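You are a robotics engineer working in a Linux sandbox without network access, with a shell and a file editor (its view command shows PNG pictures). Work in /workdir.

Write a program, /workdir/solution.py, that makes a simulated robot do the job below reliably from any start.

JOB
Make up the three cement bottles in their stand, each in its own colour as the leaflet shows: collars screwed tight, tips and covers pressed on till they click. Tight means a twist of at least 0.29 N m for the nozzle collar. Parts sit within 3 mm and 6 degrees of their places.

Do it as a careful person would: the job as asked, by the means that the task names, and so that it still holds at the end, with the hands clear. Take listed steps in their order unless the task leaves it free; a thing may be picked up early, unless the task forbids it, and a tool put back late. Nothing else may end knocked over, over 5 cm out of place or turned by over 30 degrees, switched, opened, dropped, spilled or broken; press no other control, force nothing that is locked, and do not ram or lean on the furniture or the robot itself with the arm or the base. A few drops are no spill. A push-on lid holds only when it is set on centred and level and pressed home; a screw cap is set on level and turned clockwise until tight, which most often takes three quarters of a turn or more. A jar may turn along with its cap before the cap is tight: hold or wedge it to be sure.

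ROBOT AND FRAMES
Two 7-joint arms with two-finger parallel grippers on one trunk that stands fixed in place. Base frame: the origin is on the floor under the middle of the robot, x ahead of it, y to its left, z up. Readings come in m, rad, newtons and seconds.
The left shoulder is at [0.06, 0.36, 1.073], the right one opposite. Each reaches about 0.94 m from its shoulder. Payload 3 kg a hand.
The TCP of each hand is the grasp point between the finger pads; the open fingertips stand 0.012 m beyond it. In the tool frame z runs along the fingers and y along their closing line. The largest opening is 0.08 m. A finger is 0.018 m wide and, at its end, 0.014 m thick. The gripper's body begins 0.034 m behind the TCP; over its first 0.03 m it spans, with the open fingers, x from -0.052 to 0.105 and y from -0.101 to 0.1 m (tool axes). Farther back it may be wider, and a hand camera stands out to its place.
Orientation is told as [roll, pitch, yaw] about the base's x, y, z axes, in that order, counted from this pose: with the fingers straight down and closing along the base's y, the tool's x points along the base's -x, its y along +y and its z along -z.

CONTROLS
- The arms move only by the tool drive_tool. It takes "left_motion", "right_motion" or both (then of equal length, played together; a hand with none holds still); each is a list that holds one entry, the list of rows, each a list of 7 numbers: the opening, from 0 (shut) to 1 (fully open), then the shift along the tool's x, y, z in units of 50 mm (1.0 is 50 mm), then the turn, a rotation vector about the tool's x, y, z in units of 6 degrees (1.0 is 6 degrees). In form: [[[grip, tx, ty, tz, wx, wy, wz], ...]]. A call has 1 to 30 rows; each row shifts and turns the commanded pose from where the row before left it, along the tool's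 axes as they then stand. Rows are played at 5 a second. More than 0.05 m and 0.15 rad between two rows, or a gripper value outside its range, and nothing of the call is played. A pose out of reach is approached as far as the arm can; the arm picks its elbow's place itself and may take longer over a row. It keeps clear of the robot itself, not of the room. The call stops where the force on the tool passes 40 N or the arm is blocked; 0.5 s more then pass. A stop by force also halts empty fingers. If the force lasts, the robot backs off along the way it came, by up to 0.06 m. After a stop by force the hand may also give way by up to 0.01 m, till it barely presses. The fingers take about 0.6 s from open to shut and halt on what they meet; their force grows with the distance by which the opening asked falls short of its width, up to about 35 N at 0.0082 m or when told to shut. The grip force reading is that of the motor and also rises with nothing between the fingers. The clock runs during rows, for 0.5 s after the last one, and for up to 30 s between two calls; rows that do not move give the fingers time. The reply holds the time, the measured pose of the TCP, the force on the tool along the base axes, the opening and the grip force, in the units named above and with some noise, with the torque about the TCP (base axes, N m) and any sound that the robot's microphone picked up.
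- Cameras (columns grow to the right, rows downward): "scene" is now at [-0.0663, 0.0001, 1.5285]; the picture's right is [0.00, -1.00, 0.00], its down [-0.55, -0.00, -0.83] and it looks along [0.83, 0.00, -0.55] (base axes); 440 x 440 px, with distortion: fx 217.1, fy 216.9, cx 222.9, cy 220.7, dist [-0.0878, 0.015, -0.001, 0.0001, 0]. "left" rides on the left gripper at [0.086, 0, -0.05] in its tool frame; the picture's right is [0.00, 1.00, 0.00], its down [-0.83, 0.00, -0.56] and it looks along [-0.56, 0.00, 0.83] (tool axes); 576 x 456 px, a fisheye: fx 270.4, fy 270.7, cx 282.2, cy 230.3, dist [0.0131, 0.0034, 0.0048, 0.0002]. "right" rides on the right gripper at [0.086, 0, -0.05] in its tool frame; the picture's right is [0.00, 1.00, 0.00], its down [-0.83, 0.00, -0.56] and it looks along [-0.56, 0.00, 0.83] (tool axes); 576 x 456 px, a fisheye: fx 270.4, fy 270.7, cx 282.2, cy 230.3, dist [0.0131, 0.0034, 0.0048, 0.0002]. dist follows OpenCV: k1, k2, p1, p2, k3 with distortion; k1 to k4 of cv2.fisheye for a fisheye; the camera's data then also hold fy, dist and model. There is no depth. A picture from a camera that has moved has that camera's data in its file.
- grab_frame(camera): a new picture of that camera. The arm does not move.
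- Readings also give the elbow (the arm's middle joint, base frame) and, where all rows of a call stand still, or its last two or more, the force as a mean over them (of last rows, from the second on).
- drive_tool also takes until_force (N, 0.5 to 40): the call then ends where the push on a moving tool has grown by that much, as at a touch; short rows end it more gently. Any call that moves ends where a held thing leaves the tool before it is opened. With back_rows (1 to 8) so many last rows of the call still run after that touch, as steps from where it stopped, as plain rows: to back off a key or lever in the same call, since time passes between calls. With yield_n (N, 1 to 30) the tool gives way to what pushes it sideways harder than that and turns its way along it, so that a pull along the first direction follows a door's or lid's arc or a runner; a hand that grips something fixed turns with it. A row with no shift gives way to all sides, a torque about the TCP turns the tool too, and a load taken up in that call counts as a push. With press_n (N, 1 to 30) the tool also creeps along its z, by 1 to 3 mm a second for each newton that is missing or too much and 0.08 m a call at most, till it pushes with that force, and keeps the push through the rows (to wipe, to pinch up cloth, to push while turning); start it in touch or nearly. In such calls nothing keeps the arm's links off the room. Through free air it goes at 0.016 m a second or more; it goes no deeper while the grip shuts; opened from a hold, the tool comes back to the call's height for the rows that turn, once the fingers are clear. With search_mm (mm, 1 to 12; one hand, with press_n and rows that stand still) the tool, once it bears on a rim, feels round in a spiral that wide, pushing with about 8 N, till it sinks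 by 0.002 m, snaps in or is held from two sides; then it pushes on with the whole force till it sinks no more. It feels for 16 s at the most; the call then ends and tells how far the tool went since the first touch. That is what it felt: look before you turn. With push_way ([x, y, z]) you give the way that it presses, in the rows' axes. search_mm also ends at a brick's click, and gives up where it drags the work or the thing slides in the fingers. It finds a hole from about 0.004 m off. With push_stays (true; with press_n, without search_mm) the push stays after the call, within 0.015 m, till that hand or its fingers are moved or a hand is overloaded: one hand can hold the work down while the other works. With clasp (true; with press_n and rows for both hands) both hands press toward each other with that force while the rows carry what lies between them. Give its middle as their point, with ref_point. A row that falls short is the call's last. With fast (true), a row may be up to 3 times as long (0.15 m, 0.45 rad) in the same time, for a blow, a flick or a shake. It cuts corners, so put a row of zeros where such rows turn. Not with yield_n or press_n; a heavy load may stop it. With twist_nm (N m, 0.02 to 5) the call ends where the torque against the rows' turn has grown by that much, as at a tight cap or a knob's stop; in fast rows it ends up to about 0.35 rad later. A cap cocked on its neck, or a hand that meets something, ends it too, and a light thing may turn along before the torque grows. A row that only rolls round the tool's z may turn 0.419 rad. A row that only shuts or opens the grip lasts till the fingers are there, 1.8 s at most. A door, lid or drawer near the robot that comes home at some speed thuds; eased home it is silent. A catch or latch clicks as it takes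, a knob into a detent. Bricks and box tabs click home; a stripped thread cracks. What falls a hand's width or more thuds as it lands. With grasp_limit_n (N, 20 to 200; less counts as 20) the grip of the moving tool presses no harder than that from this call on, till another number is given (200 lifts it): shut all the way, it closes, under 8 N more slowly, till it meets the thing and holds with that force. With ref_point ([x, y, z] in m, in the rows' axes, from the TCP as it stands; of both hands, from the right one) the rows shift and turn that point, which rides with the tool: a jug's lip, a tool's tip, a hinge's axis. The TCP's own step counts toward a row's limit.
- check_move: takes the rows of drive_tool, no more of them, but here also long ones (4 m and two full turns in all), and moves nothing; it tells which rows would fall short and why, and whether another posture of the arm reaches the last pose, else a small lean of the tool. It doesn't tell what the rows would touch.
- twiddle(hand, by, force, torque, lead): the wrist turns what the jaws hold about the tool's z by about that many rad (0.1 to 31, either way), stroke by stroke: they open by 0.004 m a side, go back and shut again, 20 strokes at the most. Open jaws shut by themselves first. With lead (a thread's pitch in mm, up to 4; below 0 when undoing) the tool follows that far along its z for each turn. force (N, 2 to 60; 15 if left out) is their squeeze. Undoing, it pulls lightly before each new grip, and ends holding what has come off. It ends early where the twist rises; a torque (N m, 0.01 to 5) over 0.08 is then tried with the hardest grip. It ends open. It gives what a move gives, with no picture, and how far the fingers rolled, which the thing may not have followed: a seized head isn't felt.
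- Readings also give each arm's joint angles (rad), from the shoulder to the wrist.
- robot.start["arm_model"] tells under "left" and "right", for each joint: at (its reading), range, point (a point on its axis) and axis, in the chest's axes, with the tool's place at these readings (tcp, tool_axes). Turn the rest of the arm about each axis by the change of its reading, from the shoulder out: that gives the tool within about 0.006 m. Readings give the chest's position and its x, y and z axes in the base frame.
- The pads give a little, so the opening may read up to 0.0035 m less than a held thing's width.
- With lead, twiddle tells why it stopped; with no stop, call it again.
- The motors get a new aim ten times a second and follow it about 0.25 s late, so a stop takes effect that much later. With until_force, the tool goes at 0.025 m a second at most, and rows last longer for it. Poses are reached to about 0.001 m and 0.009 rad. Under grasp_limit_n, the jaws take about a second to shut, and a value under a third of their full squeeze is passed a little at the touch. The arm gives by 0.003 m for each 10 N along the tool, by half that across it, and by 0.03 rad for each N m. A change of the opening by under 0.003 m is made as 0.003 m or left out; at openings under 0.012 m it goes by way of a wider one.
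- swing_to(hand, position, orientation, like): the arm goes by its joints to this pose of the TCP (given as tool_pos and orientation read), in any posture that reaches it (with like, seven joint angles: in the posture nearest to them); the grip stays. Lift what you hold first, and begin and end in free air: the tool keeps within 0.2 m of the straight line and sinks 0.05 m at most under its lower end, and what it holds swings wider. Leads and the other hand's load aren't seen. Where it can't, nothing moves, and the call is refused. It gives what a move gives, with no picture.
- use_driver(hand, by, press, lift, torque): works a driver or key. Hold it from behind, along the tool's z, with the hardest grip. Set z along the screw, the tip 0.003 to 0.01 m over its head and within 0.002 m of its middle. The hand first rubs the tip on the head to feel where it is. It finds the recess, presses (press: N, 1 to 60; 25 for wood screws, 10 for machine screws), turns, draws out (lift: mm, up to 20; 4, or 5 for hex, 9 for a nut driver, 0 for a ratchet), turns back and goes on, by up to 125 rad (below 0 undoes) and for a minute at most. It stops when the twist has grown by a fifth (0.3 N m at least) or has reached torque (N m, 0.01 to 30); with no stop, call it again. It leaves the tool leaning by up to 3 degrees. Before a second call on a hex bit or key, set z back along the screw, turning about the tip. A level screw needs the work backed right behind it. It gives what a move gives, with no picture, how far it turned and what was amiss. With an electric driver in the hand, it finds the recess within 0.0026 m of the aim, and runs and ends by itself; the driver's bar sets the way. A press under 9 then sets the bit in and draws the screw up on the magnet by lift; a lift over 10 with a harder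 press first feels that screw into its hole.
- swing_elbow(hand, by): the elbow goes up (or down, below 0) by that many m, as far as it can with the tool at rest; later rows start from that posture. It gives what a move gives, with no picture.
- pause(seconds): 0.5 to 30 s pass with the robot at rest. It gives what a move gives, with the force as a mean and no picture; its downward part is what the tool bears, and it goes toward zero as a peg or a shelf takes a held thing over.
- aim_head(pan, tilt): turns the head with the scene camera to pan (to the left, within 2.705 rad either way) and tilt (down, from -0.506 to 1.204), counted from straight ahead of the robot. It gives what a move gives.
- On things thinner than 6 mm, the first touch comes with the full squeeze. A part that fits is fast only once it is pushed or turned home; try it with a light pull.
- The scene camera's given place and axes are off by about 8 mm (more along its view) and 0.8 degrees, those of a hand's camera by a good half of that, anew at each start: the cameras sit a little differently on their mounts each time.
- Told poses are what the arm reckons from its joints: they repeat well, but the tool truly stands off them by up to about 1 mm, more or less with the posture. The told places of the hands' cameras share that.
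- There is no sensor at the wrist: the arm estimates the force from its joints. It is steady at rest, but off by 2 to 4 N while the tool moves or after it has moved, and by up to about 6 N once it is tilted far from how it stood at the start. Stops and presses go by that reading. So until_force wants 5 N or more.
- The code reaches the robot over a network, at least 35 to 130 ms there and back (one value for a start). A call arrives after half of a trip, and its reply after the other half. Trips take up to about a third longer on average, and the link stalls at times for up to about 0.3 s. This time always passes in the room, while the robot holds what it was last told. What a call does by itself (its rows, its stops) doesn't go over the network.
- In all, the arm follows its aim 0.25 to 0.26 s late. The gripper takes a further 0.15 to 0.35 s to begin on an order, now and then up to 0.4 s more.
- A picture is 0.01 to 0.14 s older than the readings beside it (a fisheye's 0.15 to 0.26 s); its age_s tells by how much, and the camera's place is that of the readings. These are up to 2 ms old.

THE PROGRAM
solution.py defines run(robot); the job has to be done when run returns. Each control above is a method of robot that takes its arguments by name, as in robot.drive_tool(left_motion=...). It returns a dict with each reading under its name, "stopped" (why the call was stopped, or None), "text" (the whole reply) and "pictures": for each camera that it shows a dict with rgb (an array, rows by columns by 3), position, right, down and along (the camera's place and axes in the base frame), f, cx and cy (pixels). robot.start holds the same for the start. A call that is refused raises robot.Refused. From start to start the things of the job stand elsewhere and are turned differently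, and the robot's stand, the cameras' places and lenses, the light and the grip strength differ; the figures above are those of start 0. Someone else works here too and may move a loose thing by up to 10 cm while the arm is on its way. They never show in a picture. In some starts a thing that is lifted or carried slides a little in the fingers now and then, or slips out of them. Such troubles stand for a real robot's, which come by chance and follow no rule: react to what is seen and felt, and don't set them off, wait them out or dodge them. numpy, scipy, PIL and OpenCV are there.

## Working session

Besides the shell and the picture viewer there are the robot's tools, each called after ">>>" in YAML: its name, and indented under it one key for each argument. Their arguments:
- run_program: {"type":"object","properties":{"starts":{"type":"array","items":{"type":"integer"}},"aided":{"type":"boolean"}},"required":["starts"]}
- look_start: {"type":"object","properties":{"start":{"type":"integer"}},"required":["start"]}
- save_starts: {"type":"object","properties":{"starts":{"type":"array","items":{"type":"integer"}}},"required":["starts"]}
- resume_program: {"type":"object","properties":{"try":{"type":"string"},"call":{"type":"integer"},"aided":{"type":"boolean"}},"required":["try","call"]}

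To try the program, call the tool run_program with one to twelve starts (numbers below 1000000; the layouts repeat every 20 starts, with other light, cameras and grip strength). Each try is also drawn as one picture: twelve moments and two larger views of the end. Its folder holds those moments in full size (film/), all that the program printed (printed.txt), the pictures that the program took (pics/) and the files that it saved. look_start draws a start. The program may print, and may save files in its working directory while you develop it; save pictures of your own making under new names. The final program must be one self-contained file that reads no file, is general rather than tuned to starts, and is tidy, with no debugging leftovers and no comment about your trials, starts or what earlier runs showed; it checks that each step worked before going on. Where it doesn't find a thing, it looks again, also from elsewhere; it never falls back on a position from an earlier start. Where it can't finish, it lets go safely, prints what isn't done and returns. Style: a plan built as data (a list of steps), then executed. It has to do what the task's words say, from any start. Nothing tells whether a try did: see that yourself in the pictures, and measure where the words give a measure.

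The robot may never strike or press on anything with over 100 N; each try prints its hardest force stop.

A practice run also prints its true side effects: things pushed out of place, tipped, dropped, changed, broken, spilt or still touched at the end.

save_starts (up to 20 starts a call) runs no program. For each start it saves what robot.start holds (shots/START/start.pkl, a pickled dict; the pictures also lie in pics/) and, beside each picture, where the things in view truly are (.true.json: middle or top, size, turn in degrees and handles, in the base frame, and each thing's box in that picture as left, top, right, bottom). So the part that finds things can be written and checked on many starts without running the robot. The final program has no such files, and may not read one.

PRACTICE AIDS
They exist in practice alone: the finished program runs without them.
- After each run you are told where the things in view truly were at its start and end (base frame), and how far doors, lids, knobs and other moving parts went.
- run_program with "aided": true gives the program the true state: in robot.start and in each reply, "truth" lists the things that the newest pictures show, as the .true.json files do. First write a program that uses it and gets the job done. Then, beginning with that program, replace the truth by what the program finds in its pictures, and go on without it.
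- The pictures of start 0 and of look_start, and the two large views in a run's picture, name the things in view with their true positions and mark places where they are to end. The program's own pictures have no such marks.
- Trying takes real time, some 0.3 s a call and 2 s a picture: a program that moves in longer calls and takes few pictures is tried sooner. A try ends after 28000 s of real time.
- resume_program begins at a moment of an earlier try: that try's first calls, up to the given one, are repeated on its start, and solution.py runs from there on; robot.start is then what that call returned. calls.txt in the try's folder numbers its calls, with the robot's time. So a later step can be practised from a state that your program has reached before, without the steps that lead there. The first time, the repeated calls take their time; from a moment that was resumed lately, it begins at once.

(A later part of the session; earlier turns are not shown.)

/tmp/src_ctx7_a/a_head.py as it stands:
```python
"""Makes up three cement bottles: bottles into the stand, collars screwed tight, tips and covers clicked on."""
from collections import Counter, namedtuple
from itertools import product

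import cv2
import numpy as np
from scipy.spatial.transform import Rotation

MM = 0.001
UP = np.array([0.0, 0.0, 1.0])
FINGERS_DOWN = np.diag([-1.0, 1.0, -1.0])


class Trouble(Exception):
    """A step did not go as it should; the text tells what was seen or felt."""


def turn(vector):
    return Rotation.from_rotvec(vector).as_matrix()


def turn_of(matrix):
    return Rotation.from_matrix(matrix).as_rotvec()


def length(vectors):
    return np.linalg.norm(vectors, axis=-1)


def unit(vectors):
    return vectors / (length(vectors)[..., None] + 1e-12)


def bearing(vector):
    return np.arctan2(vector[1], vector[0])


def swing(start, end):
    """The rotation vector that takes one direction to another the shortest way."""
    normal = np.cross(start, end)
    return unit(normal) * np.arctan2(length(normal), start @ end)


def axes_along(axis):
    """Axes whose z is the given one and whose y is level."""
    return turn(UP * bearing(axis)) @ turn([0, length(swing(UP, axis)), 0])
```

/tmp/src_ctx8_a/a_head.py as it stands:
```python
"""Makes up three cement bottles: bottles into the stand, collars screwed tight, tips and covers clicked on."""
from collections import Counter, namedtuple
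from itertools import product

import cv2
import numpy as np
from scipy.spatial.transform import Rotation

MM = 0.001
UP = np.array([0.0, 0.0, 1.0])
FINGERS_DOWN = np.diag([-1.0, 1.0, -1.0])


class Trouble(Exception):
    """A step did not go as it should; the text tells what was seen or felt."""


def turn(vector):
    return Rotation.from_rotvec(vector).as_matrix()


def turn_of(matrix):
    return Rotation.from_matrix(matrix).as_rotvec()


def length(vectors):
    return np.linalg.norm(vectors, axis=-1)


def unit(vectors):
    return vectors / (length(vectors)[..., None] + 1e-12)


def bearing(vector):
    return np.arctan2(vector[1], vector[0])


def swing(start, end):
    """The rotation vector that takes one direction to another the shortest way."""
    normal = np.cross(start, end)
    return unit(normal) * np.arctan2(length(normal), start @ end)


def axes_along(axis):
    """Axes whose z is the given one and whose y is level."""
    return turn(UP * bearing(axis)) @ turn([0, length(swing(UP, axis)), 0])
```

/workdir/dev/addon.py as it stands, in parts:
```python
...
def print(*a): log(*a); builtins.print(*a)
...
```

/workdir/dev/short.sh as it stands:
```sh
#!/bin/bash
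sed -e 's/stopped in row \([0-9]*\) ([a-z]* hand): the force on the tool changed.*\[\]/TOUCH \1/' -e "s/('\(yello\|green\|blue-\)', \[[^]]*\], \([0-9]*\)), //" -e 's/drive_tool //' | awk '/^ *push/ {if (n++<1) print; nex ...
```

View /tmp/m.png

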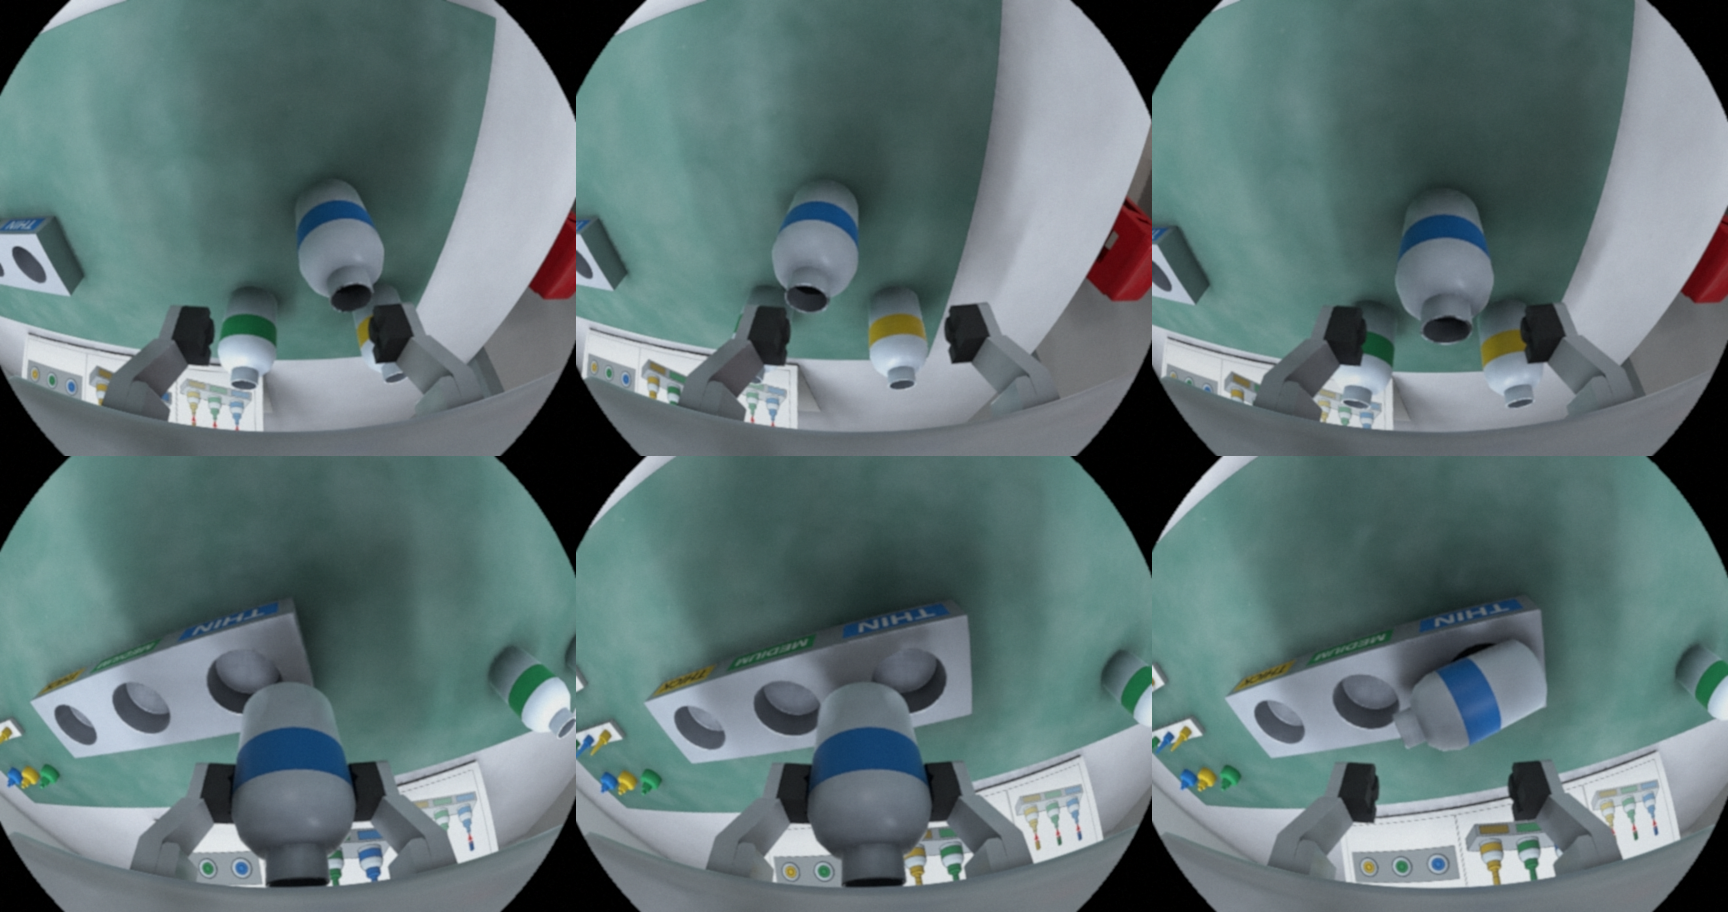

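```bash
cd /workdir && sed -n 56,90p runs/040_start37/calls.txt | tr '\n' ';'; cat > solution.py <<'P'
import numpy as np
from scipy.spatial.transform import Rotation
def run(robot):
    def show(tag, r):
        g = robot.grab_frame(camera='left')
        b = [(t['centre'], t['tilt'], t['yaw']) for t in g.get('truth') or [] if 'blue-b' in t['name']]
        print(tag, r['time_s'], r['left_tool_pos'], r['left_width'], r['left_gripper_force'], r['left_contact_force'], b, [l for l in r['text'].split('\n') if 'heard' in l or 'stopped' in l])
    def rows(w, v=(0, 0, 0), n=1):
        return robot.drive_tool(left_motion=[[[w / 80, *[x / 50 for x in v], 0, 0, 0]] * n])
    show('held', robot.pause(seconds=0.5))
    rows(51.5); show('open 51', robot.pause(seconds=0.5))
    rows(60); show('open 60', robot.pause(seconds=0.5))
    show('wait', robot.pause(seconds=2))
    rows(80); show('open 80', robot.pause(seconds=0.5))
    show('wait', robot.pause(seconds=3))
P
```

```text
56 68.6 s drive_tool;57 69.5 s drive_tool;58 70.3 s drive_tool;59 72.0 s drive_tool;60 73.9 s drive_tool;61 75.2 s drive_tool;62 76.6 s drive_tool;63 78.5 s drive_tool;64 80.1 s drive_tool;65 81.3 s drive_tool;66 82.6 s drive_tool;67 83.8 s pause;68 84.0 s grab_frame;69 85.2 s drive_tool;70 86.3 s pause;71 86.5 s grab_frame;72 88.3 s drive_tool;73 89.2 s drive_tool;74 90.3 s drive_tool;75 91.1 s drive_tool;76 92.0 s drive_tool;77 92.9 s drive_tool;78 93.7 s drive_tool;79 95.8 s drive_tool;80 97.8 s drive_tool;81 98.7 s drive_tool;82 100.0 s drive_tool;83 101.9 s drive_tool;84 102.7 s drive_tool;85 103.7 s drive_tool;86 104.9 s pause;87 105.0 s grab_frame;88 106.3 s drive_tool;89 107.5 s pause;90 107.6 s grab_frame;
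```

>>> resume_program:
  try: "040_start37"
  call: 61
  aided: true

```text
start 37: the program ran to its end; ended at 91 s after 15 calls; force stops 0; side effects: bottle blue is still touched; bottle blue does not stay where it was left; picture: runs/041_start37/film.png
truly, at the start (base frame, m): blue-banded bottle middle [0.72, 0.385, 0.766], turned -90.0 degrees; green-banded bottle middle [0.81, 0.33, 0.766], turned -90.0 degrees; yellow-banded bottle middle [0.81, 0.435, 0.766], turned -90.0 degrees; nozzle collar middle [0.83, -0.305, 0.743], turned -90.0 degrees; dispensing tip middle [0.75, -0.235, 0.752], turned -90.0 degrees; tip cover middle [0.68, -0.285, 0.75], turned -90.0 degrees; nozzle collar middle [0.83, -0.185, 0.743], turned -90.0 degrees; dispensing tip middle [0.75, -0.285, 0.752], turned -90.0 degrees; tip cover middle [0.68, -0.235, 0.75], turned -90.0 degrees; nozzle collar middle [0.83, -0.245, 0.743], turned -90.0 degrees; dispensing tip middle [0.75, -0.185, 0.752], turned -90.0 degrees; tip cover middle [0.68, -0.185, 0.75], turned -90.0 degrees; bottle stand middle [0.755, 0.055, 0.742], turned -90.0 degrees
truly, at the end (base frame, m): blue-banded bottle middle [0.72, 0.404, 0.844], turned -90.0 degrees; green-banded bottle middle [0.81, 0.33, 0.766], turned -90.0 degrees; yellow-banded bottle middle [0.81, 0.435, 0.766], turned -90.0 degrees; nozzle collar middle [0.83, -0.305, 0.743], turned -90.0 degrees; dispensing tip middle [0.75, -0.235, 0.752], turned -90.0 degrees; tip cover middle [0.68, -0.285, 0.75], turned -90.0 degrees; nozzle collar middle [0.83, -0.185, 0.743], turned -90.0 degrees; dispensing tip middle [0.75, -0.285, 0.752], turned -90.0 degrees; tip cover middle [0.68, -0.235, 0.75], turned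 -90.0 degrees; nozzle collar middle [0.83, -0.245, 0.743], turned -90.0 degrees; dispensing tip middle [0.75, -0.185, 0.752], turned -90.0 degrees; tip cover middle [0.68, -0.185, 0.75], turned -90.0 degrees; bottle stand middle [0.755, 0.055, 0.742], turned -90.0 degrees; cement bottle board middle [0.75, 0.055, 0.73], turned -90.0 degrees; leaflet middle [1.042, 0.124, 0.853], turned -88.0 degrees
held 76.3 [0.7199, 0.3852, 0.8519] 0.0413 39.9 [-0.5, -0.4, -0.9] [([0.72, 0.385, 0.844], 0, -90.0)] []
open 51 79.0 [0.7199, 0.3852, 0.8518] 0.0515 0.1 [-0.3, -0.4, -1.0] [([0.72, 0.39, 0.844], 2, -90.0)] []
open 60 81.5 [0.7199, 0.3852, 0.8518] 0.0604 0.1 [-0.4, -0.4, -0.9] [([0.72, 0.394, 0.844], 1, -90.0)] []
wait 84.3 [0.7199, 0.3852, 0.8518] 0.0604 0.1 [-0.3, -0.5, -0.9] [([0.72, 0.394, 0.844], 1, -90.0)] []
open 80 87.0 [0.7199, 0.3852, 0.8517] 0.0799 0.0 [-0.2, -0.3, -0.8] [([0.72, 0.404, 0.844], 1, -90.0)] []
wait 90.8 [0.7199, 0.3852, 0.8517] 0.0799 0.0 [-0.3, -0.5, -0.8] [([0.72, 0.404, 0.844], 1, -90.0)] []
```

```bash
cd /workdir && ls runs/041_start37/pics | grep png | tr '\n' ' '; python3 - <<'P'
from PIL import Image
import glob,re
fs=sorted(glob.glob('runs/041_start37/pics/*_left.png'),key=lambda f:int(f.split('/')[-1].split('_')[0]))
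fs=fs[-6:]
W=Image.new('RGB',(1500,500))
for i,f in enumerate([fs[0],fs[2],fs[-1]]): W.paste(Image.open(f).crop((190,200,440,450)).resize((500,500),Image.LANCZOS),(500*i,0))
W.save('/tmp/m.png')
P
```

```text
076_left.png 080_left.png 083_left.png 086_left.png 089_left.png 092_left.png 
```

View /tmp/m.png

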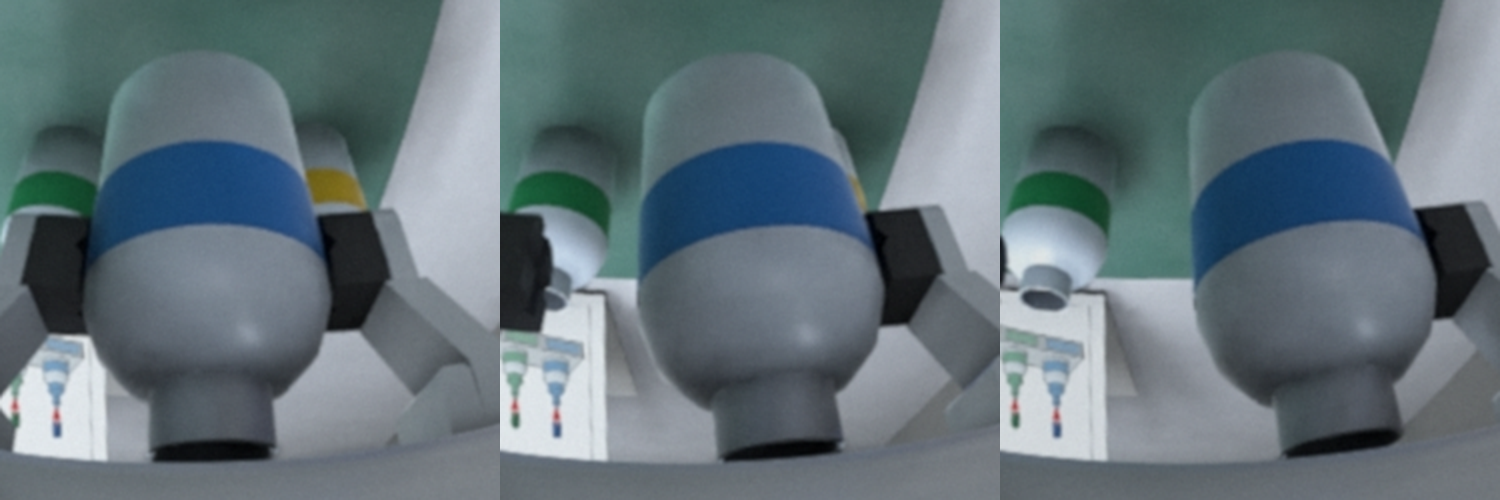

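```bash
cd /workdir && cat > dev/cling_head.py <<'P'
import numpy as np
def run(robot):
    def show(tag, r):
        g = robot.grab_frame(camera='left')
        b = [(t['centre'], t['tilt'], t['yaw']) for t in g.get('truth') or [] if 'blue-b' in t['name'] or 'stand' in t['name']]
        print(tag, r['left_tool_pos'], r['left_width'], r['left_gripper_force'], r['left_contact_force'], b, [l for l in r['text'].split('\n') if 'heard' in l or 'stopped' in l])
    def rows(tag, w, v=(0, 0, 0), n=1, roll=0):
        robot.drive_tool(left_motion=[[[w / 80, *[x / 50 for x in v], 0, 0, roll / 6]] * n])
        show(tag, robot.pause(seconds=0.5))
P
cat dev/cling_head.py > solution.py; cat >> solution.py <<'P'
    for w in (44, 47, 51, 56, 62, 70, 80):
        rows(f'open {w}', w)
    rows('up 5', 80, (0, 0, -5))
    rows('up 10', 80, (0, 0, -5))
P
```

```text
(no output)
```

>>> resume_program:
  try: "040_start37"
  call: 81
  aided: true

```text
start 37: the program ran to its end; ended at 122 s after 27 calls; force stops 0; side effects: none; picture: runs/042_start37/film.png
truly, at the start (base frame, m): blue-banded bottle middle [0.72, 0.385, 0.766], turned -90.0 degrees; green-banded bottle middle [0.81, 0.33, 0.766], turned -90.0 degrees; yellow-banded bottle middle [0.81, 0.435, 0.766], turned -90.0 degrees; nozzle collar middle [0.83, -0.305, 0.743], turned -90.0 degrees; dispensing tip middle [0.75, -0.235, 0.752], turned -90.0 degrees; tip cover middle [0.68, -0.285, 0.75], turned -90.0 degrees; nozzle collar middle [0.83, -0.185, 0.743], turned -90.0 degrees; dispensing tip middle [0.75, -0.285, 0.752], turned -90.0 degrees; tip cover middle [0.68, -0.235, 0.75], turned -90.0 degrees; nozzle collar middle [0.83, -0.245, 0.743], turned -90.0 degrees; dispensing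 tip middle [0.75, -0.185, 0.752], turned -90.0 degrees; tip cover middle [0.68, -0.185, 0.75], turned -90.0 degrees; bottle stand middle [0.755, 0.055, 0.742], turned -90.0 degrees
truly, at the end (base frame, m): blue-banded bottle middle [0.755, 0.13, 0.772], turned -105.0 degrees; green-banded bottle middle [0.81, 0.33, 0.766], turned -90.0 degrees; yellow-banded bottle middle [0.81, 0.435, 0.766], turned -90.0 degrees; nozzle collar middle [0.83, -0.305, 0.743], turned -90.0 degrees; dispensing tip middle [0.75, -0.235, 0.752], turned -90.0 degrees; tip cover middle [0.68, -0.285, 0.75], turned -90.0 degrees; nozzle collar middle [0.83, -0.185, 0.743], turned -90.0 degrees; dispensing tip middle [0.75, -0.285, 0.752], turned -90.0 degrees; tip cover middle [0.68, -0.235, 0.75], turned -90.0 degrees; nozzle collar middle [0.83, -0.245, 0.743], turned -90.0 degrees; dispensing tip middle [0.75, -0.185, 0.752], turned -90.0 degrees; tip cover middle [0.68, -0.185, 0.75], turned -90.0 degrees; bottle stand middle [0.755, 0.055, 0.742], turned -90.0 degrees; cement bottle board middle [0.75, 0.055, 0.73], turned -90.0 degrees; leaflet middle [1.042, 0.124, 0.853], turned -88.0 degrees
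open 44 [0.7556, 0.1294, 0.7805] 0.0446 0.4 [-0.9, 1.7, 2.5] [([0.756, 0.13, 0.773], 2, -105.0), ([0.755, 0.055, 0.742], 0, -90.0)] []
open 47 [0.7557, 0.1294, 0.7802] 0.0475 0.1 [-1.3, 1.4, 1.7] [([0.756, 0.131, 0.773], 4, -105.0), ([0.755, 0.055, 0.742], 0, -90.0)] []
open 51 [0.7556, 0.1294, 0.7799] 0.0505 0.6 [-0.9, 0.9, 1.4] [([0.757, 0.132, 0.774], 6, -105.0), ([0.755, 0.055, 0.742], 0, -90.0)] []
open 56 [0.7554, 0.1295, 0.7797] 0.0554 0.0 [-0.8, 1.7, -0.6] [([0.755, 0.13, 0.772], 0, -105.0), ([0.755, 0.055, 0.742], 0, -90.0)] []
open 62 [0.7554, 0.1296, 0.7796] 0.0617 0.0 [-0.6, 1.8, -0.6] [([0.755, 0.13, 0.772], 0, -105.0), ([0.755, 0.055, 0.742], 0, -90.0)] []
open 70 [0.7554, 0.1296, 0.7796] 0.0696 0.2 [-0.9, 1.8, -0.7] [([0.755, 0.13, 0.772], 0, -105.0), ([0.755, 0.055, 0.742], 0, -90.0)] []
open 80 [0.7554, 0.1295, 0.7796] 0.0795 0.2 [-0.7, 1.8, -0.6] [([0.755, 0.13, 0.772], 0, -105.0), ([0.755, 0.055, 0.742], 0, -90.0)] []
up 5 [0.7553, 0.1298, 0.7843] 0.0795 0.1 [-0.2, -0.4, -1.2] [([0.755, 0.13, 0.772], 0, -105.0), ([0.755, 0.055, 0.742], 0, -90.0)] []
up 10 [0.7552, 0.1298, 0.7895] 0.0795 0.0 [-0.8, 0.7, -1.1] [([0.755, 0.13, 0.772], 0, -105.0), ([0.755, 0.055, 0.742], 0, -90.0)] []
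```

```bash
cd /workdir && awk '/DROP yellow tip/{p=1} p{print} /press the blue cover/{if(p)exit}' runs/040_start32/log.txt | bash dev/short.sh | grep -v "search cpu\|back off" | head -70
```

```text
DROP yellow tip from 68
press the yellow tip on: the yellow tip is not between the fingers
== #1086 t=1253 real 2185 cpu 79: press the yellow tip on
      found yellow tip [ 763.4 -186.3  739.1] iou 0.64 err [0.8 2.1 4.1] tilt 90.0/113 yaw -115.0
   #1107 examine yellow tip True [ 778.3 -194.1  736.2] dir -22 err [ 0.3 -0.1  1.2] tilt 113.8/113 yaw -115.0
   grasp yellow tip right cost 0.36 yaw -15 lean 0 cam 0.00 bend 0.80 open 19 askew 0.11 cpu 1.0
   #1132 release yellow tip at [638.5  48.7 744.2] yaw 120 lean 0 w 11.0 bend 0.71 q [0.6, 1.0, 0.0, 1.5, -0.1, 0.7, -1.5] err [-1.8  3.5 -3. ] tilt 113.8/113 yaw 12.0
      found yellow tip [644.4  34.2 734.1] iou 0.72 err [-1.8 -1.6  0.1] tilt 90.0/93 yaw 28.0
   #1166 examine yellow tip True [637.1  49.6 735.5] dir 125 err [-0.9 -0.4  1.5] tilt 90.0/93 yaw 28.0
   grasp yellow tip right cost 3.36 yaw -55 lean 28 cam -0.47 bend 0.68 open 32 askew 0.00 cpu 0.2
press the yellow tip on: the yellow tip is not between the fingers
== #1185 t=1383 real 2338 cpu 88: press the yellow tip on
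      found yellow tip [664.5  44.5 731.9] iou 0.80 err [ 1.9 -0.9 -2.1] tilt 90.0/90 yaw -130.0
   #1219 examine yellow tip True [650.4  55.6 735.2] dir 142 err [ 0.4 -0.4  1.2] tilt 90.0/90 yaw -130.0
   grasp yellow tip left cost 0.35 yaw -30 lean 0 cam 0.00 bend 0.62 open 20 askew 0.13 cpu 1.9
   #1249 TOUCH 12
   #1249 release yellow tip at [641.   50.8 743.2] yaw -30 lean 0 w 10.8 bend 0.59 q [0.6, 0.8, -0.1, 1.7, 0.1, 0.6, -0.1] err [-0.7  1.1  1.4] tilt 89.7/90 yaw -117.0
      found yellow tip [652.6  46.4 733. ] iou 0.78 err [ 1.2 -1.  -1. ] tilt 90.0/90 yaw -117.0
   #1279 examine yellow tip True [636.8  53.2 734.4] dir 153 err [0.8 0.2 0.4] tilt 90.0/90 yaw -117.0
   grasp yellow tip right cost 3.36 yaw -27 lean 28 cam -0.47 bend 0.35 open 32 askew 0.00 cpu 0.2
   #1299 stopped in row 3 (right hand): the held thing left the tool; the commanded pose is now the []
press the yellow tip on: the yellow tip is not between the fingers
== #1301 t=1528 real 2555 cpu 97: press the yellow tip on
      found yellow tip [653.8  37.8 731.8] iou 0.71 err [ 2.3 -0.6 -2.2] tilt 90.0/90 yaw -122.0
   #1334 examine yellow tip True [638.9  48.3 735.2] dir 151 err [-0.1 -0.7  1.2] tilt 90.0/90 yaw -122.0
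   grasp yellow tip right cost 0.60 yaw 60 lean 0 cam 0.00 bend 0.72 open 40 askew 1.00 cpu 2.9
   #1349 TOUCH 12
   #1349 release yellow tip at [636.   54.9 742.4] yaw 60 lean 0 w 32.2 bend 0.72 q [0.7, 1.0, -0.1, 1.5, 0.1, 0.7, -0.5] err [ 0.8 -0.4  1. ] tilt 90.2/90 yaw -122.0
      found yellow tip [652.   48.2 732.1] iou 0.71 err [ 1.6 -1.2 -1.9] tilt 90.0/90 yaw -122.0
   #1386 examine yellow tip True [635.8  55.2 734.6] dir 148 err [0.8 0.2 0.6] tilt 90.0/90 yaw -122.0
   grasp yellow tip right cost 3.32 yaw -32 lean 28 cam -0.47 bend 0.41 open 32 askew 0.00 cpu 0.2
   #1408 stopped in row 3 (right hand): the held thing left the tool; the commanded pose is now the []
press the yellow tip on: the yellow tip is not between the fingers
== #1410 t=1663 real 2782 cpu 108: press the yellow tip on
      found yellow tip [645.2  33.  732.7] iou 0.79 err [-0.3 -1.4 -1.3] tilt 90.0/90 yaw 41.0
   #1442 examine yellow tip True [633.2  44.8 734.7] dir 132 err [ 0.2 -0.2  0.7] tilt 90.0/90 yaw 41.0
   grasp yellow tip left cost 0.61 yaw -60 lean 0 cam 0.00 bend 0.60 open 20 askew 0.21 cpu 2.9
   #1467 TOUCH 12
   #1467 release yellow tip at [641.5  51.9 742. ] yaw -30 lean 0 w 11.0 bend 0.58 q [0.6, 0.8, -0.1, 1.7, 0.2, 0.6, -0.2] err [-1.5  1.3 -1.6] tilt 90.1/82 yaw 60.0
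      found yellow tip [652.9  47.7 732.2] iou 0.72 err [ 0.5 -1.7 -1.8] tilt 90.0/90 yaw 58.0
   #1496 examine yellow tip True [636.7  54.6 735.2] dir 149 err [-0.3 -0.4  1.2] tilt 90.0/90 yaw 58.0
   grasp yellow tip right cost 3.31 yaw -31 lean 28 cam -0.47 bend 0.41 open 32 askew 0.00 cpu 0.3
press the yellow tip on: the yellow tip is not between the fingers
== #1519 t=1808 real 2991 cpu 119: press the yellow tip on
      found yellow tip [657.4  59.6 733.6] iou 0.77 err [ 1.   0.6 -0.4] tilt 90.0/90 yaw 94.0
   #1547 examine yellow tip True [640.3  59.8 735.2] dir -177 err [0.3 0.8 1.2] tilt 90.0/90 yaw 94.0
   grasp yellow tip right cost 0.18 yaw 0 lean 0 cam 0.00 bend 0.76 open 19 askew 0.05 cpu 1.9
   #1574 TOUCH 13
   #1574 release yellow tip at [641.3  57.9 742.2] yaw 30 lean 0 w 10.8 bend 0.74 q [0.6, 1.0, 0.1, 1.4, -0.1, 0.7, 0.1] err [-0.2 -0.3  1.5] tilt 90.1/90 yaw 121.0
      found yellow tip [648.3  65.  734.4] iou 0.71 err [-1.1  1.4  0.4] tilt 90.0/90 yaw 121.0
   #1602 examine yellow tip True [633.9  58.3 734.2] dir -148 err [-0.1  0.3  0.2] tilt 90.0/90 yaw 121.0
   grasp yellow tip left cost 3.52 yaw 32 lean 28 cam -0.47 bend 0.20 open 32 askew 0.00 cpu 0.2
   #1636 TOUCH 11
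   #1636 release yellow tip at [631.   48.5 746.1] yaw -120 lean 53 w 10.3 bend 0.48 q [0.7, 1.0, 0.1, 1.5, -1.1, 1.2, -0.7] err [ 0.3  0.5 -0.1] tilt 8.8/7 yaw 45.0
      found yellow tip [634.1  56.2 727.4] iou 0.86 err [-0.9  0.2 -0.2] tilt 0.0/0 yaw 46.0
   grasp yellow tip left cost 1.11 yaw 45 lean 23 cam -0.39 bend 0.39 open 32 askew 0.00 cpu 2.6
   #1663 yellow tip ok [635.5  56.1 728.1] moved 1.5 m 0.96 sh 0.97 err [0.5 0.1 0.5] tilt 0.2/0 yaw 46.0
   grasp yellow tip left cost 1.10 yaw 45 lean 23 cam -0.39 bend 0.39 open 32 askew 0.00 cpu 2.7
   #1685 yellow collar ok [756.4 -20.8 800.3] moved 1.1 m 0.93 sh 0.97 err [0.3 0.2 0.1] tilt 0.5/0 yaw -62.0
   #1685 load False d [-0.4 -0.  -0.8] rot [-0.6 -0.   0.2] m 0.75 sh 0.96 w 11.0 | prior err [ 0.2 -0.2 -1. ] tilt 0.3/1 yaw -27.0 | fit err [ 0.1 -0.3 -0.1] tilt 0.9/1 yaw -27.0
      push 1 at [ 0.   0.1 -0.8] F [ 0.6  2.3 -0.1] [('nozzl', [0.756, -0.021], 0), ('dispe', [0.756, -0.021], 1)]
   #1701  ['heard: snap']
      push 15 at [-0.6  0.1 -7.5] F [-0.1  4.5 10.4] [('nozzl', [0.755, -0.021], 0), ('dispe', [0.755, -0.021], 1)]
   #1702 release yellow tip at [754.3 -19.7 838.4] yaw -30 lean 23 w 11.0 bend 0.38 q [0.5, 0.9, -0.0, 1.5, 0.1, 0.4, -0.1] err [ 0.8  0.4 -1. ] tilt 0.5/1 yaw -27.0
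   #1711 yellow tip ok [756.8 -20.8 823.5] moved 1.9 m 0.88 sh 0.96 err [ 0.9  0.1 -0.1] tilt 0.4/1 yaw -26.0
== #1711 t=2040 real 3338 cpu 137: press the blue cover on
```

```bash
cd /workdir && for s in 36 37 38 39; do echo "#### $s"; awk '/DROP .* tip/{p=1} p{print} /tip on: .* not between/{if(p&&++n==2)exit}' runs/040_start$s/log.txt | bash dev/short.sh | grep -v "search cpu\|back off" | head -16; done
```

```text
#### 36
DROP blue tip from 42
press the blue tip on: the blue tip is not between the fingers
== #933 t=1120 real 1876 cpu 68: press the blue tip on
      found blue tip [ 730.7 -243.9  735.4] iou 0.73 err [-1.5 -1.1  1.4] tilt 90.0/93 yaw -30.0
   #953 examine blue tip True [ 723.5 -255.9  733.1] dir -123 err [-0.5  1.1 -0.9] tilt 90.0/93 yaw -30.0
   grasp blue tip right cost 1.70 yaw 0 lean 0 cam 0.00 bend 0.62 open 38 askew 0.84 cpu 1.0
   #971 stopped in row 4 (right hand): the held thing left the tool; the commanded pose is now the []
press the blue tip on: the blue tip is not between the fingers
#### 37
DROP green tip from 53
press the green tip on: the green tip is not between the fingers
== #1803 t=2313 real 3424 cpu 163: press the green tip on
      found green tip [ 737.7 -282.7  732.7] iou 0.71 err [ 4.3 -0.1 -1.3] tilt 90.0/90 yaw -103.0
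   #1824 examine green tip True [ 718.6 -277.3  733.7] dir 167 err [ 0.6 -0.3 -0.3] tilt 90.0/90 yaw -103.0
   grasp green tip right cost 0.61 yaw 0 lean 0 cam 0.00 bend 0.62 open 21 askew 0.23 cpu 1.1
   #1845 stopped in row 4 (right hand): the held thing left the tool; the commanded pose is now the []
press the green tip on: the green tip is not between the fingers
#### 38
DROP blue tip from 48
press the blue tip on: the blue tip is not between the fingers
== #941 t=1102 real 1845 cpu 69: press the blue tip on
      found blue tip [ 732.9 -234.6  734.7] iou 0.74 err [-0.7 -1.1  0.7] tilt 90.0/90 yaw -56.0
   #961 examine blue tip True [ 721.4 -244.2  734.6] dir -146 err [ 0.4 -0.2  0.6] tilt 90.0/90 yaw -56.0
   grasp blue tip right cost 1.42 yaw 0 lean 0 cam 0.00 bend 0.63 open 30 askew 0.56 cpu 1.2
   #981 TOUCH 13
   #981 release blue tip at [638.1  57.2 741.2] yaw 30 lean 1 w 10.7 bend 0.72 q [0.6, 1.0, -0.0, 1.4, 0.0, 0.7, 0.1] err [-3.7 -3.2 -3.2] tilt 90.7/83 yaw -62.0
      found blue tip [650.3  61.8 732.7] iou 0.70 err [-1.1  0.2 -1.3] tilt 90.0/90 yaw -66.0
   #1009 examine blue tip True [634.8  57.5 735.2] dir -159 err [-1.2  1.5  1.2] tilt 90.0/90 yaw -66.0
   grasp blue tip left cost 3.70 yaw 21 lean 24 cam -0.40 bend 0.16 open 32 askew 0.00 cpu 0.2
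press the blue tip on: the blue tip is not between the fingers
#### 39
DROP yellow tip from 70
press the yellow tip on: the yellow tip is not between the fingers
== #1093 t=1332 real 2184 cpu 79: press the yellow tip on
      found yellow tip [ 780.1 -204.7  733.2] iou 0.75 err [ 0.5  0.3 -0.8] tilt 90.0/90 yaw 98.0
   #1115 examine yellow tip True [ 795.8 -204.6  734. ] dir 9 err [-0.2  0.4  0. ] tilt 90.0/90 yaw 98.0
   grasp yellow tip right cost 0.32 yaw 15 lean 0 cam 0.00 bend 0.84 open 19 askew 0.11 cpu 1.5
   #1141 release yellow tip at [639.3  47.2 740.9] yaw 120 lean 0 w 11.0 bend 0.71 q [0.6, 1.0, -0.0, 1.5, 0.0, 0.7, -1.5] err [-0.1  0.3  0.3] tilt 89.9/95 yaw -153.0
      found yellow tip [646.3  36.1 731.6] iou 0.74 err [ 1.1 -2.7 -2.4] tilt 90.0/90 yaw -151.0
   #1177 examine yellow tip True [636.1  53.2 734. ] dir 121 err [-0.9  0.2  0. ] tilt 90.0/90 yaw -151.0
   grasp yellow tip right cost 3.37 yaw -59 lean 28 cam -0.47 bend 0.75 open 32 askew 0.00 cpu 0.1
   #1199 stopped in row 4 (right hand): the held thing left the tool; the commanded pose is now the []
press the yellow tip on: the yellow tip is not between the fingers
```

```bash
cd /workdir && cat dev/x_post.py | head -30; cat dev/ed.py; cat dev/x_drop.py 2>/dev/null | head -60; ls dev
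```

```text
def seq(job, _):
    hand = job.right
    job.make_way_for(hand); hand.jaws(0.033)
    cover = np.array([0.68, -0.285, 0.80]); tip = np.array([0.75, -0.235, 0.80]); top = np.array([0.755, 0.13, 0.85])
    def at(p, yaw, tilt=0.4):
        builtins.print('AT', p, yaw, file=_trace)
        axes = tool_axes(np.radians(yaw), tilt)
        job.travel(hand, hand.within_reach(p + axes @ [0, 0.025, -0.02], axes), axes)
    at(np.array([0.755, -0.02, 0.85]), 0); at(cover, 90); at(top, 30); at(cover, 90)
    job.park(hand)
    at(np.array([0.635, 0.055, 0.78]), -30); at(np.array([0.635, 0.055, 0.78]), 120, -0.93); job.park(hand)
    at(np.array([0.635, 0.055, 0.78]), -30); at(top, 30); at(cover, 90)
    job.park(hand)
def _run0(robot):
    job = Job(robot)
    Job.survey = lambda *a: None
    attempt(job, 'find', Job.find_things)
    attempt(job, 'seq', seq, None)
def sub(path, old, new):
    s=open(path).read(); assert s.count(old)==1, (path, old[:60], s.count(old)); open(path,'w').write(s.replace(old,new))
def between(path, a, b, new):
    s=open(path).read(); assert s.count(a)==1 and s.count(b)>=1, (a,b,s.count(a)); i=s.index(a); j=s.index(b,i); open(path,'w').write(s[:i]+new+s[j:])
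H,V,C,D,J,A='src/a_head.py','src/b_vision.py','src/c_arm.py','src/d_things.py','src/e_job.py','dev/addon.py'
import random
rnd = random.Random(int(abs(robot.start['left_tool_pos'][0]) * 1e6))
def leans(job, colour):
    for side, yaw, tilt in rnd.sample([('right', 180, -0.93), ('right', 150, -0.93), ('right', 120, -0.93), ('right', 180, -1.05), ('right', 200, -0.8), ('left', -180, -0.93), ('left', -150, -0.93), ('left', -150, -1.05), ('right', 0, 0.5), ('right', 30, 0.6), ('left', -30, 0.55)], 3):
        hand = getattr(job, side); job.make_way_for(hand); hand.jaws(0.012)
        axes = tool_axes(np.radians(yaw), tilt); place = np.array([0.63, 0.055, job.board + 0.05])
        job.travel(hand, place, axes); e0 = (hand.place - place) / MM, np.degrees(turn_of(hand.axes @ axes.T))
        hand.settle(place - 0.01 * UP, axes)
        hand.go(place - 0.048 * UP, step=1.5 * MM, until_force=6)
        log(f"LEAN {side} {yaw} {tilt} err {e0} tcp z {(hand.place[2] - 0.728) / MM:.1f} model low {(lowest(hand.boxes(0.012), hand.place, hand.axes) - 0.728) / MM:.1f} F {hand.reading('contact_force')} q {np.round(hand.reading('joint angles'), 2).tolist()}")
        hand.go(hand.aim + 0.06 * UP)
def drop(key):
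    def action(job, colour):
        part = job.parts[key]
        hand, goal = job.pick(part, [(part.base.at(0.09) if part.base.__class__ is Pocket else job.stand.top + 0.07 * UP, UP)])
        h = rnd.uniform(0, 0.08)
        hand.go(hand.aim + h * UP, step=20 * MM)
        hand.load = None; hand.opening = 0.04
        hand.drive([[0, 0, -0.2, 0, 0, 0]] * 2 + [[0, 0, 0.2, 0, 0, 0]] * 2)
        log(f"DROP {part} from {30 + h / MM:.0f}")
        part.lose(hand.place)
    return action
def final(job, colour):
    for y in (-0.28, -0.2, 0.38):
        hand = job.right if y < 0 else job.left
        job.make_way_for(hand); hand.jaws(hand.OPEN)
        for yaw, x in ((0, 0.62), (0.9, 0.7)):
            job.look_both_sides(hand, np.array([x, y, job.board + 0.17]), tool_axes(yaw, 0.1), 0.0, 40 * MM)
_n = [0]
def _mk(words, action):
    return words, action
_todo = [('leans', leans)] + [(f'drop {k} {c}', drop((k, c))) for k in ('cover', 'tip', 'collar', 'bottle') for c in rnd.sample(list(COLOURS), 3 if k in ('cover', 'tip') else 1)] + [('final', final)]
def _run0(robot):
    job = Job(robot)
    attempt(job, 'find', Job.find_things)
    for words, action in _todo: attempt(job, words, action, None)
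addon.py
ba.pkl
ba.py
cam.py
cling_head.py
ed.py
job0.py
kin.py
lib0.py
lib1.py
lib2.py
misgrip.py
mont.py
one_colour.py
pad1.py
pad2.py
pad3.py
part1.py
part2.py
part3.py
plan_test.py
pushes.py
rv.py
search_all.py
short.sh
slides.py
vt.py
x_drop.py
x_drop2.py
x_drop3.py
x_drop4.py
x_post.py
x_short.py
```

```bash
cd /workdir && grep -h "LEAN" runs/*/log.txt | cut -c1-20,60-160 | sed 's/err.*tcp/tcp/; s/ q .*//' | head -40; grep -h "LEAN" runs/*/log.txt | awk '{print $2,$3,$4}' | sort | uniq -c | head -0; grep -h "LEAN" runs/*/log.txt | sed 's/err.*tcp/tcp/; s/ q .*//' | sort | head -30
```

```text
LEAN right 200 -0.8 -0.1, -0.2, -0.2])) tcp z 15.0 model low 0.1 F [ 0.3 -2.2 -0.8]
LEAN right 30 0.6 er5, 0. , 0.2])) tcp z 15.4 model low -12.2 F [-3.1 -3.   0. ]
LEAN left -150 -0.93.1, -0. ,  0.1])) tcp z 14.5 model low -0.0 F [-0.8  0.5  3.5]
LEAN left -180 -0.93[ 0.1, -0.3,  0.2])) tcp z 14.5 model low -0.6 F [-1.1 -0.7  2.2]
LEAN left -30 0.55 e0.1, -0.1, -0.3])) tcp z 15.6 model low -6.1 F [-1.9 -0.2  1.4]
LEAN right 30 0.6 er.1, -0.1, -0. ])) tcp z 15.4 model low -12.4 F [ 2.6  0.  -0.4]
LEAN right 0 0.5 tcp z 15.2 model low -0.7 F [ 0.8 -3.  -0.5]
LEAN right 120 -0.93[ 0.2, -0.1,  0.1])) tcp z 14.7 model low 0.1 F [ 3.7 -1.1 -0.3]
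LEAN left -30 0.55 e0.1,  0. ,  0.3])) tcp z 14.8 model low -7.7 F [-2.6  0.3  0.8]
LEAN left -150 -1.05.1,  0. , -0.1])) tcp z 17.3 model low -5.6 F [-1.   0.2  1.7]
LEAN right 0 0.5 tcp z 15.3 model low -0.6 F [0.3 1.9 0.7]
LEAN right 180 -0.931, 0.1, 0. ])) tcp z 15.3 model low 0.6 F [0.4 1.3 1. ]
LEAN right 200 -0.8  0.1, -0.1, -0. ])) tcp z 15.5 model low 0.6 F [1.1 1.  2.7]
LEAN left -180 -0.93[-0.3, -0. , -0. ])) tcp z 14.7 model low -0.4 F [-1.9 -0.3 -0.5]
LEAN left -150 -1.05[-0. , -0.1,  0.1])) tcp z 14.1 model low -8.3 F [-1.1 -0.1  1.3]
LEAN left -180 -0.93.2, -0.6,  0.2])) tcp z 14.0 model low -0.8 F [-2.   0.7  2.4]
LEAN right 200 -0.8  0.1, -0.2, -0.1])) tcp z 14.6 model low -0.2 F [-1.1  1.6 -0.5]
LEAN right 0 0.5 tcp z 15.1 model low -0.5 F [-0.4  0.   1. ]
LEAN right 120 -0.93[ 0.3, -0. , -0.1])) tcp z 14.7 model low 0.1 F [-1.7 -0.6  0.6]
LEAN right 150 -0.93[-0.2, -0.1, -0.1])) tcp z 14.7 model low 0.1 F [-1.2  0.8  1.3]
LEAN right 180 -0.93[ 0.2, -0.2, -0.1])) tcp z 14.4 model low -0.4 F [ 0.2 -1.4  3.1]
LEAN right 200 -0.8  0.1, -0.2, -0.4])) tcp z 14.9 model low 0.0 F [ 0.3 -1.5 -0.4]
LEAN left -150 -1.05[-0.3,  0. ,  0.1])) tcp z 18.1 model low -4.8 F [ 0.3 -0.6 -1.3]
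LEAN left -150 -0.93 tcp z 14.5 model low -0.0 F [-0.8  0.5  3.5]
LEAN left -150 -1.05 tcp z 14.1 model low -8.3 F [-1.1 -0.1  1.3]
LEAN left -150 -1.05 tcp z 17.3 model low -5.6 F [-1.   0.2  1.7]
LEAN left -150 -1.05 tcp z 18.1 model low -4.8 F [ 0.3 -0.6 -1.3]
LEAN left -180 -0.93 tcp z 14.0 model low -0.8 F [-2.   0.7  2.4]
LEAN left -180 -0.93 tcp z 14.5 model low -0.6 F [-1.1 -0.7  2.2]
LEAN left -180 -0.93 tcp z 14.7 model low -0.4 F [-1.9 -0.3 -0.5]
LEAN left -30 0.55 tcp z 14.8 model low -7.7 F [-2.6  0.3  0.8]
LEAN left -30 0.55 tcp z 15.6 model low -6.1 F [-1.9 -0.2  1.4]
LEAN right 0 0.5 tcp z 15.1 model low -0.5 F [-0.4  0.   1. ]
LEAN right 0 0.5 tcp z 15.2 model low -0.7 F [ 0.8 -3.  -0.5]
LEAN right 0 0.5 tcp z 15.3 model low -0.6 F [0.3 1.9 0.7]
LEAN right 120 -0.93 tcp z 14.7 model low 0.1 F [ 3.7 -1.1 -0.3]
LEAN right 120 -0.93 tcp z 14.7 model low 0.1 F [-1.7 -0.6  0.6]
LEAN right 150 -0.93 tcp z 14.7 model low 0.1 F [-1.2  0.8  1.3]
LEAN right 180 -0.93 tcp z 14.4 model low -0.4 F [ 0.2 -1.4  3.1]
LEAN right 180 -0.93 tcp z 15.3 model low 0.6 F [0.4 1.3 1. ]
LEAN right 200 -0.8 tcp z 14.6 model low -0.2 F [-1.1  1.6 -0.5]
LEAN right 200 -0.8 tcp z 14.9 model low 0.0 F [ 0.3 -1.5 -0.4]
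LEAN right 200 -0.8 tcp z 15.0 model low 0.1 F [ 0.3 -2.2 -0.8]
LEAN right 200 -0.8 tcp z 15.5 model low 0.6 F [1.1 1.  2.7]
LEAN right 30 0.6 tcp z 15.4 model low -12.2 F [-3.1 -3.   0. ]
LEAN right 30 0.6 tcp z 15.4 model low -12.4 F [ 2.6  0.  -0.4]
```

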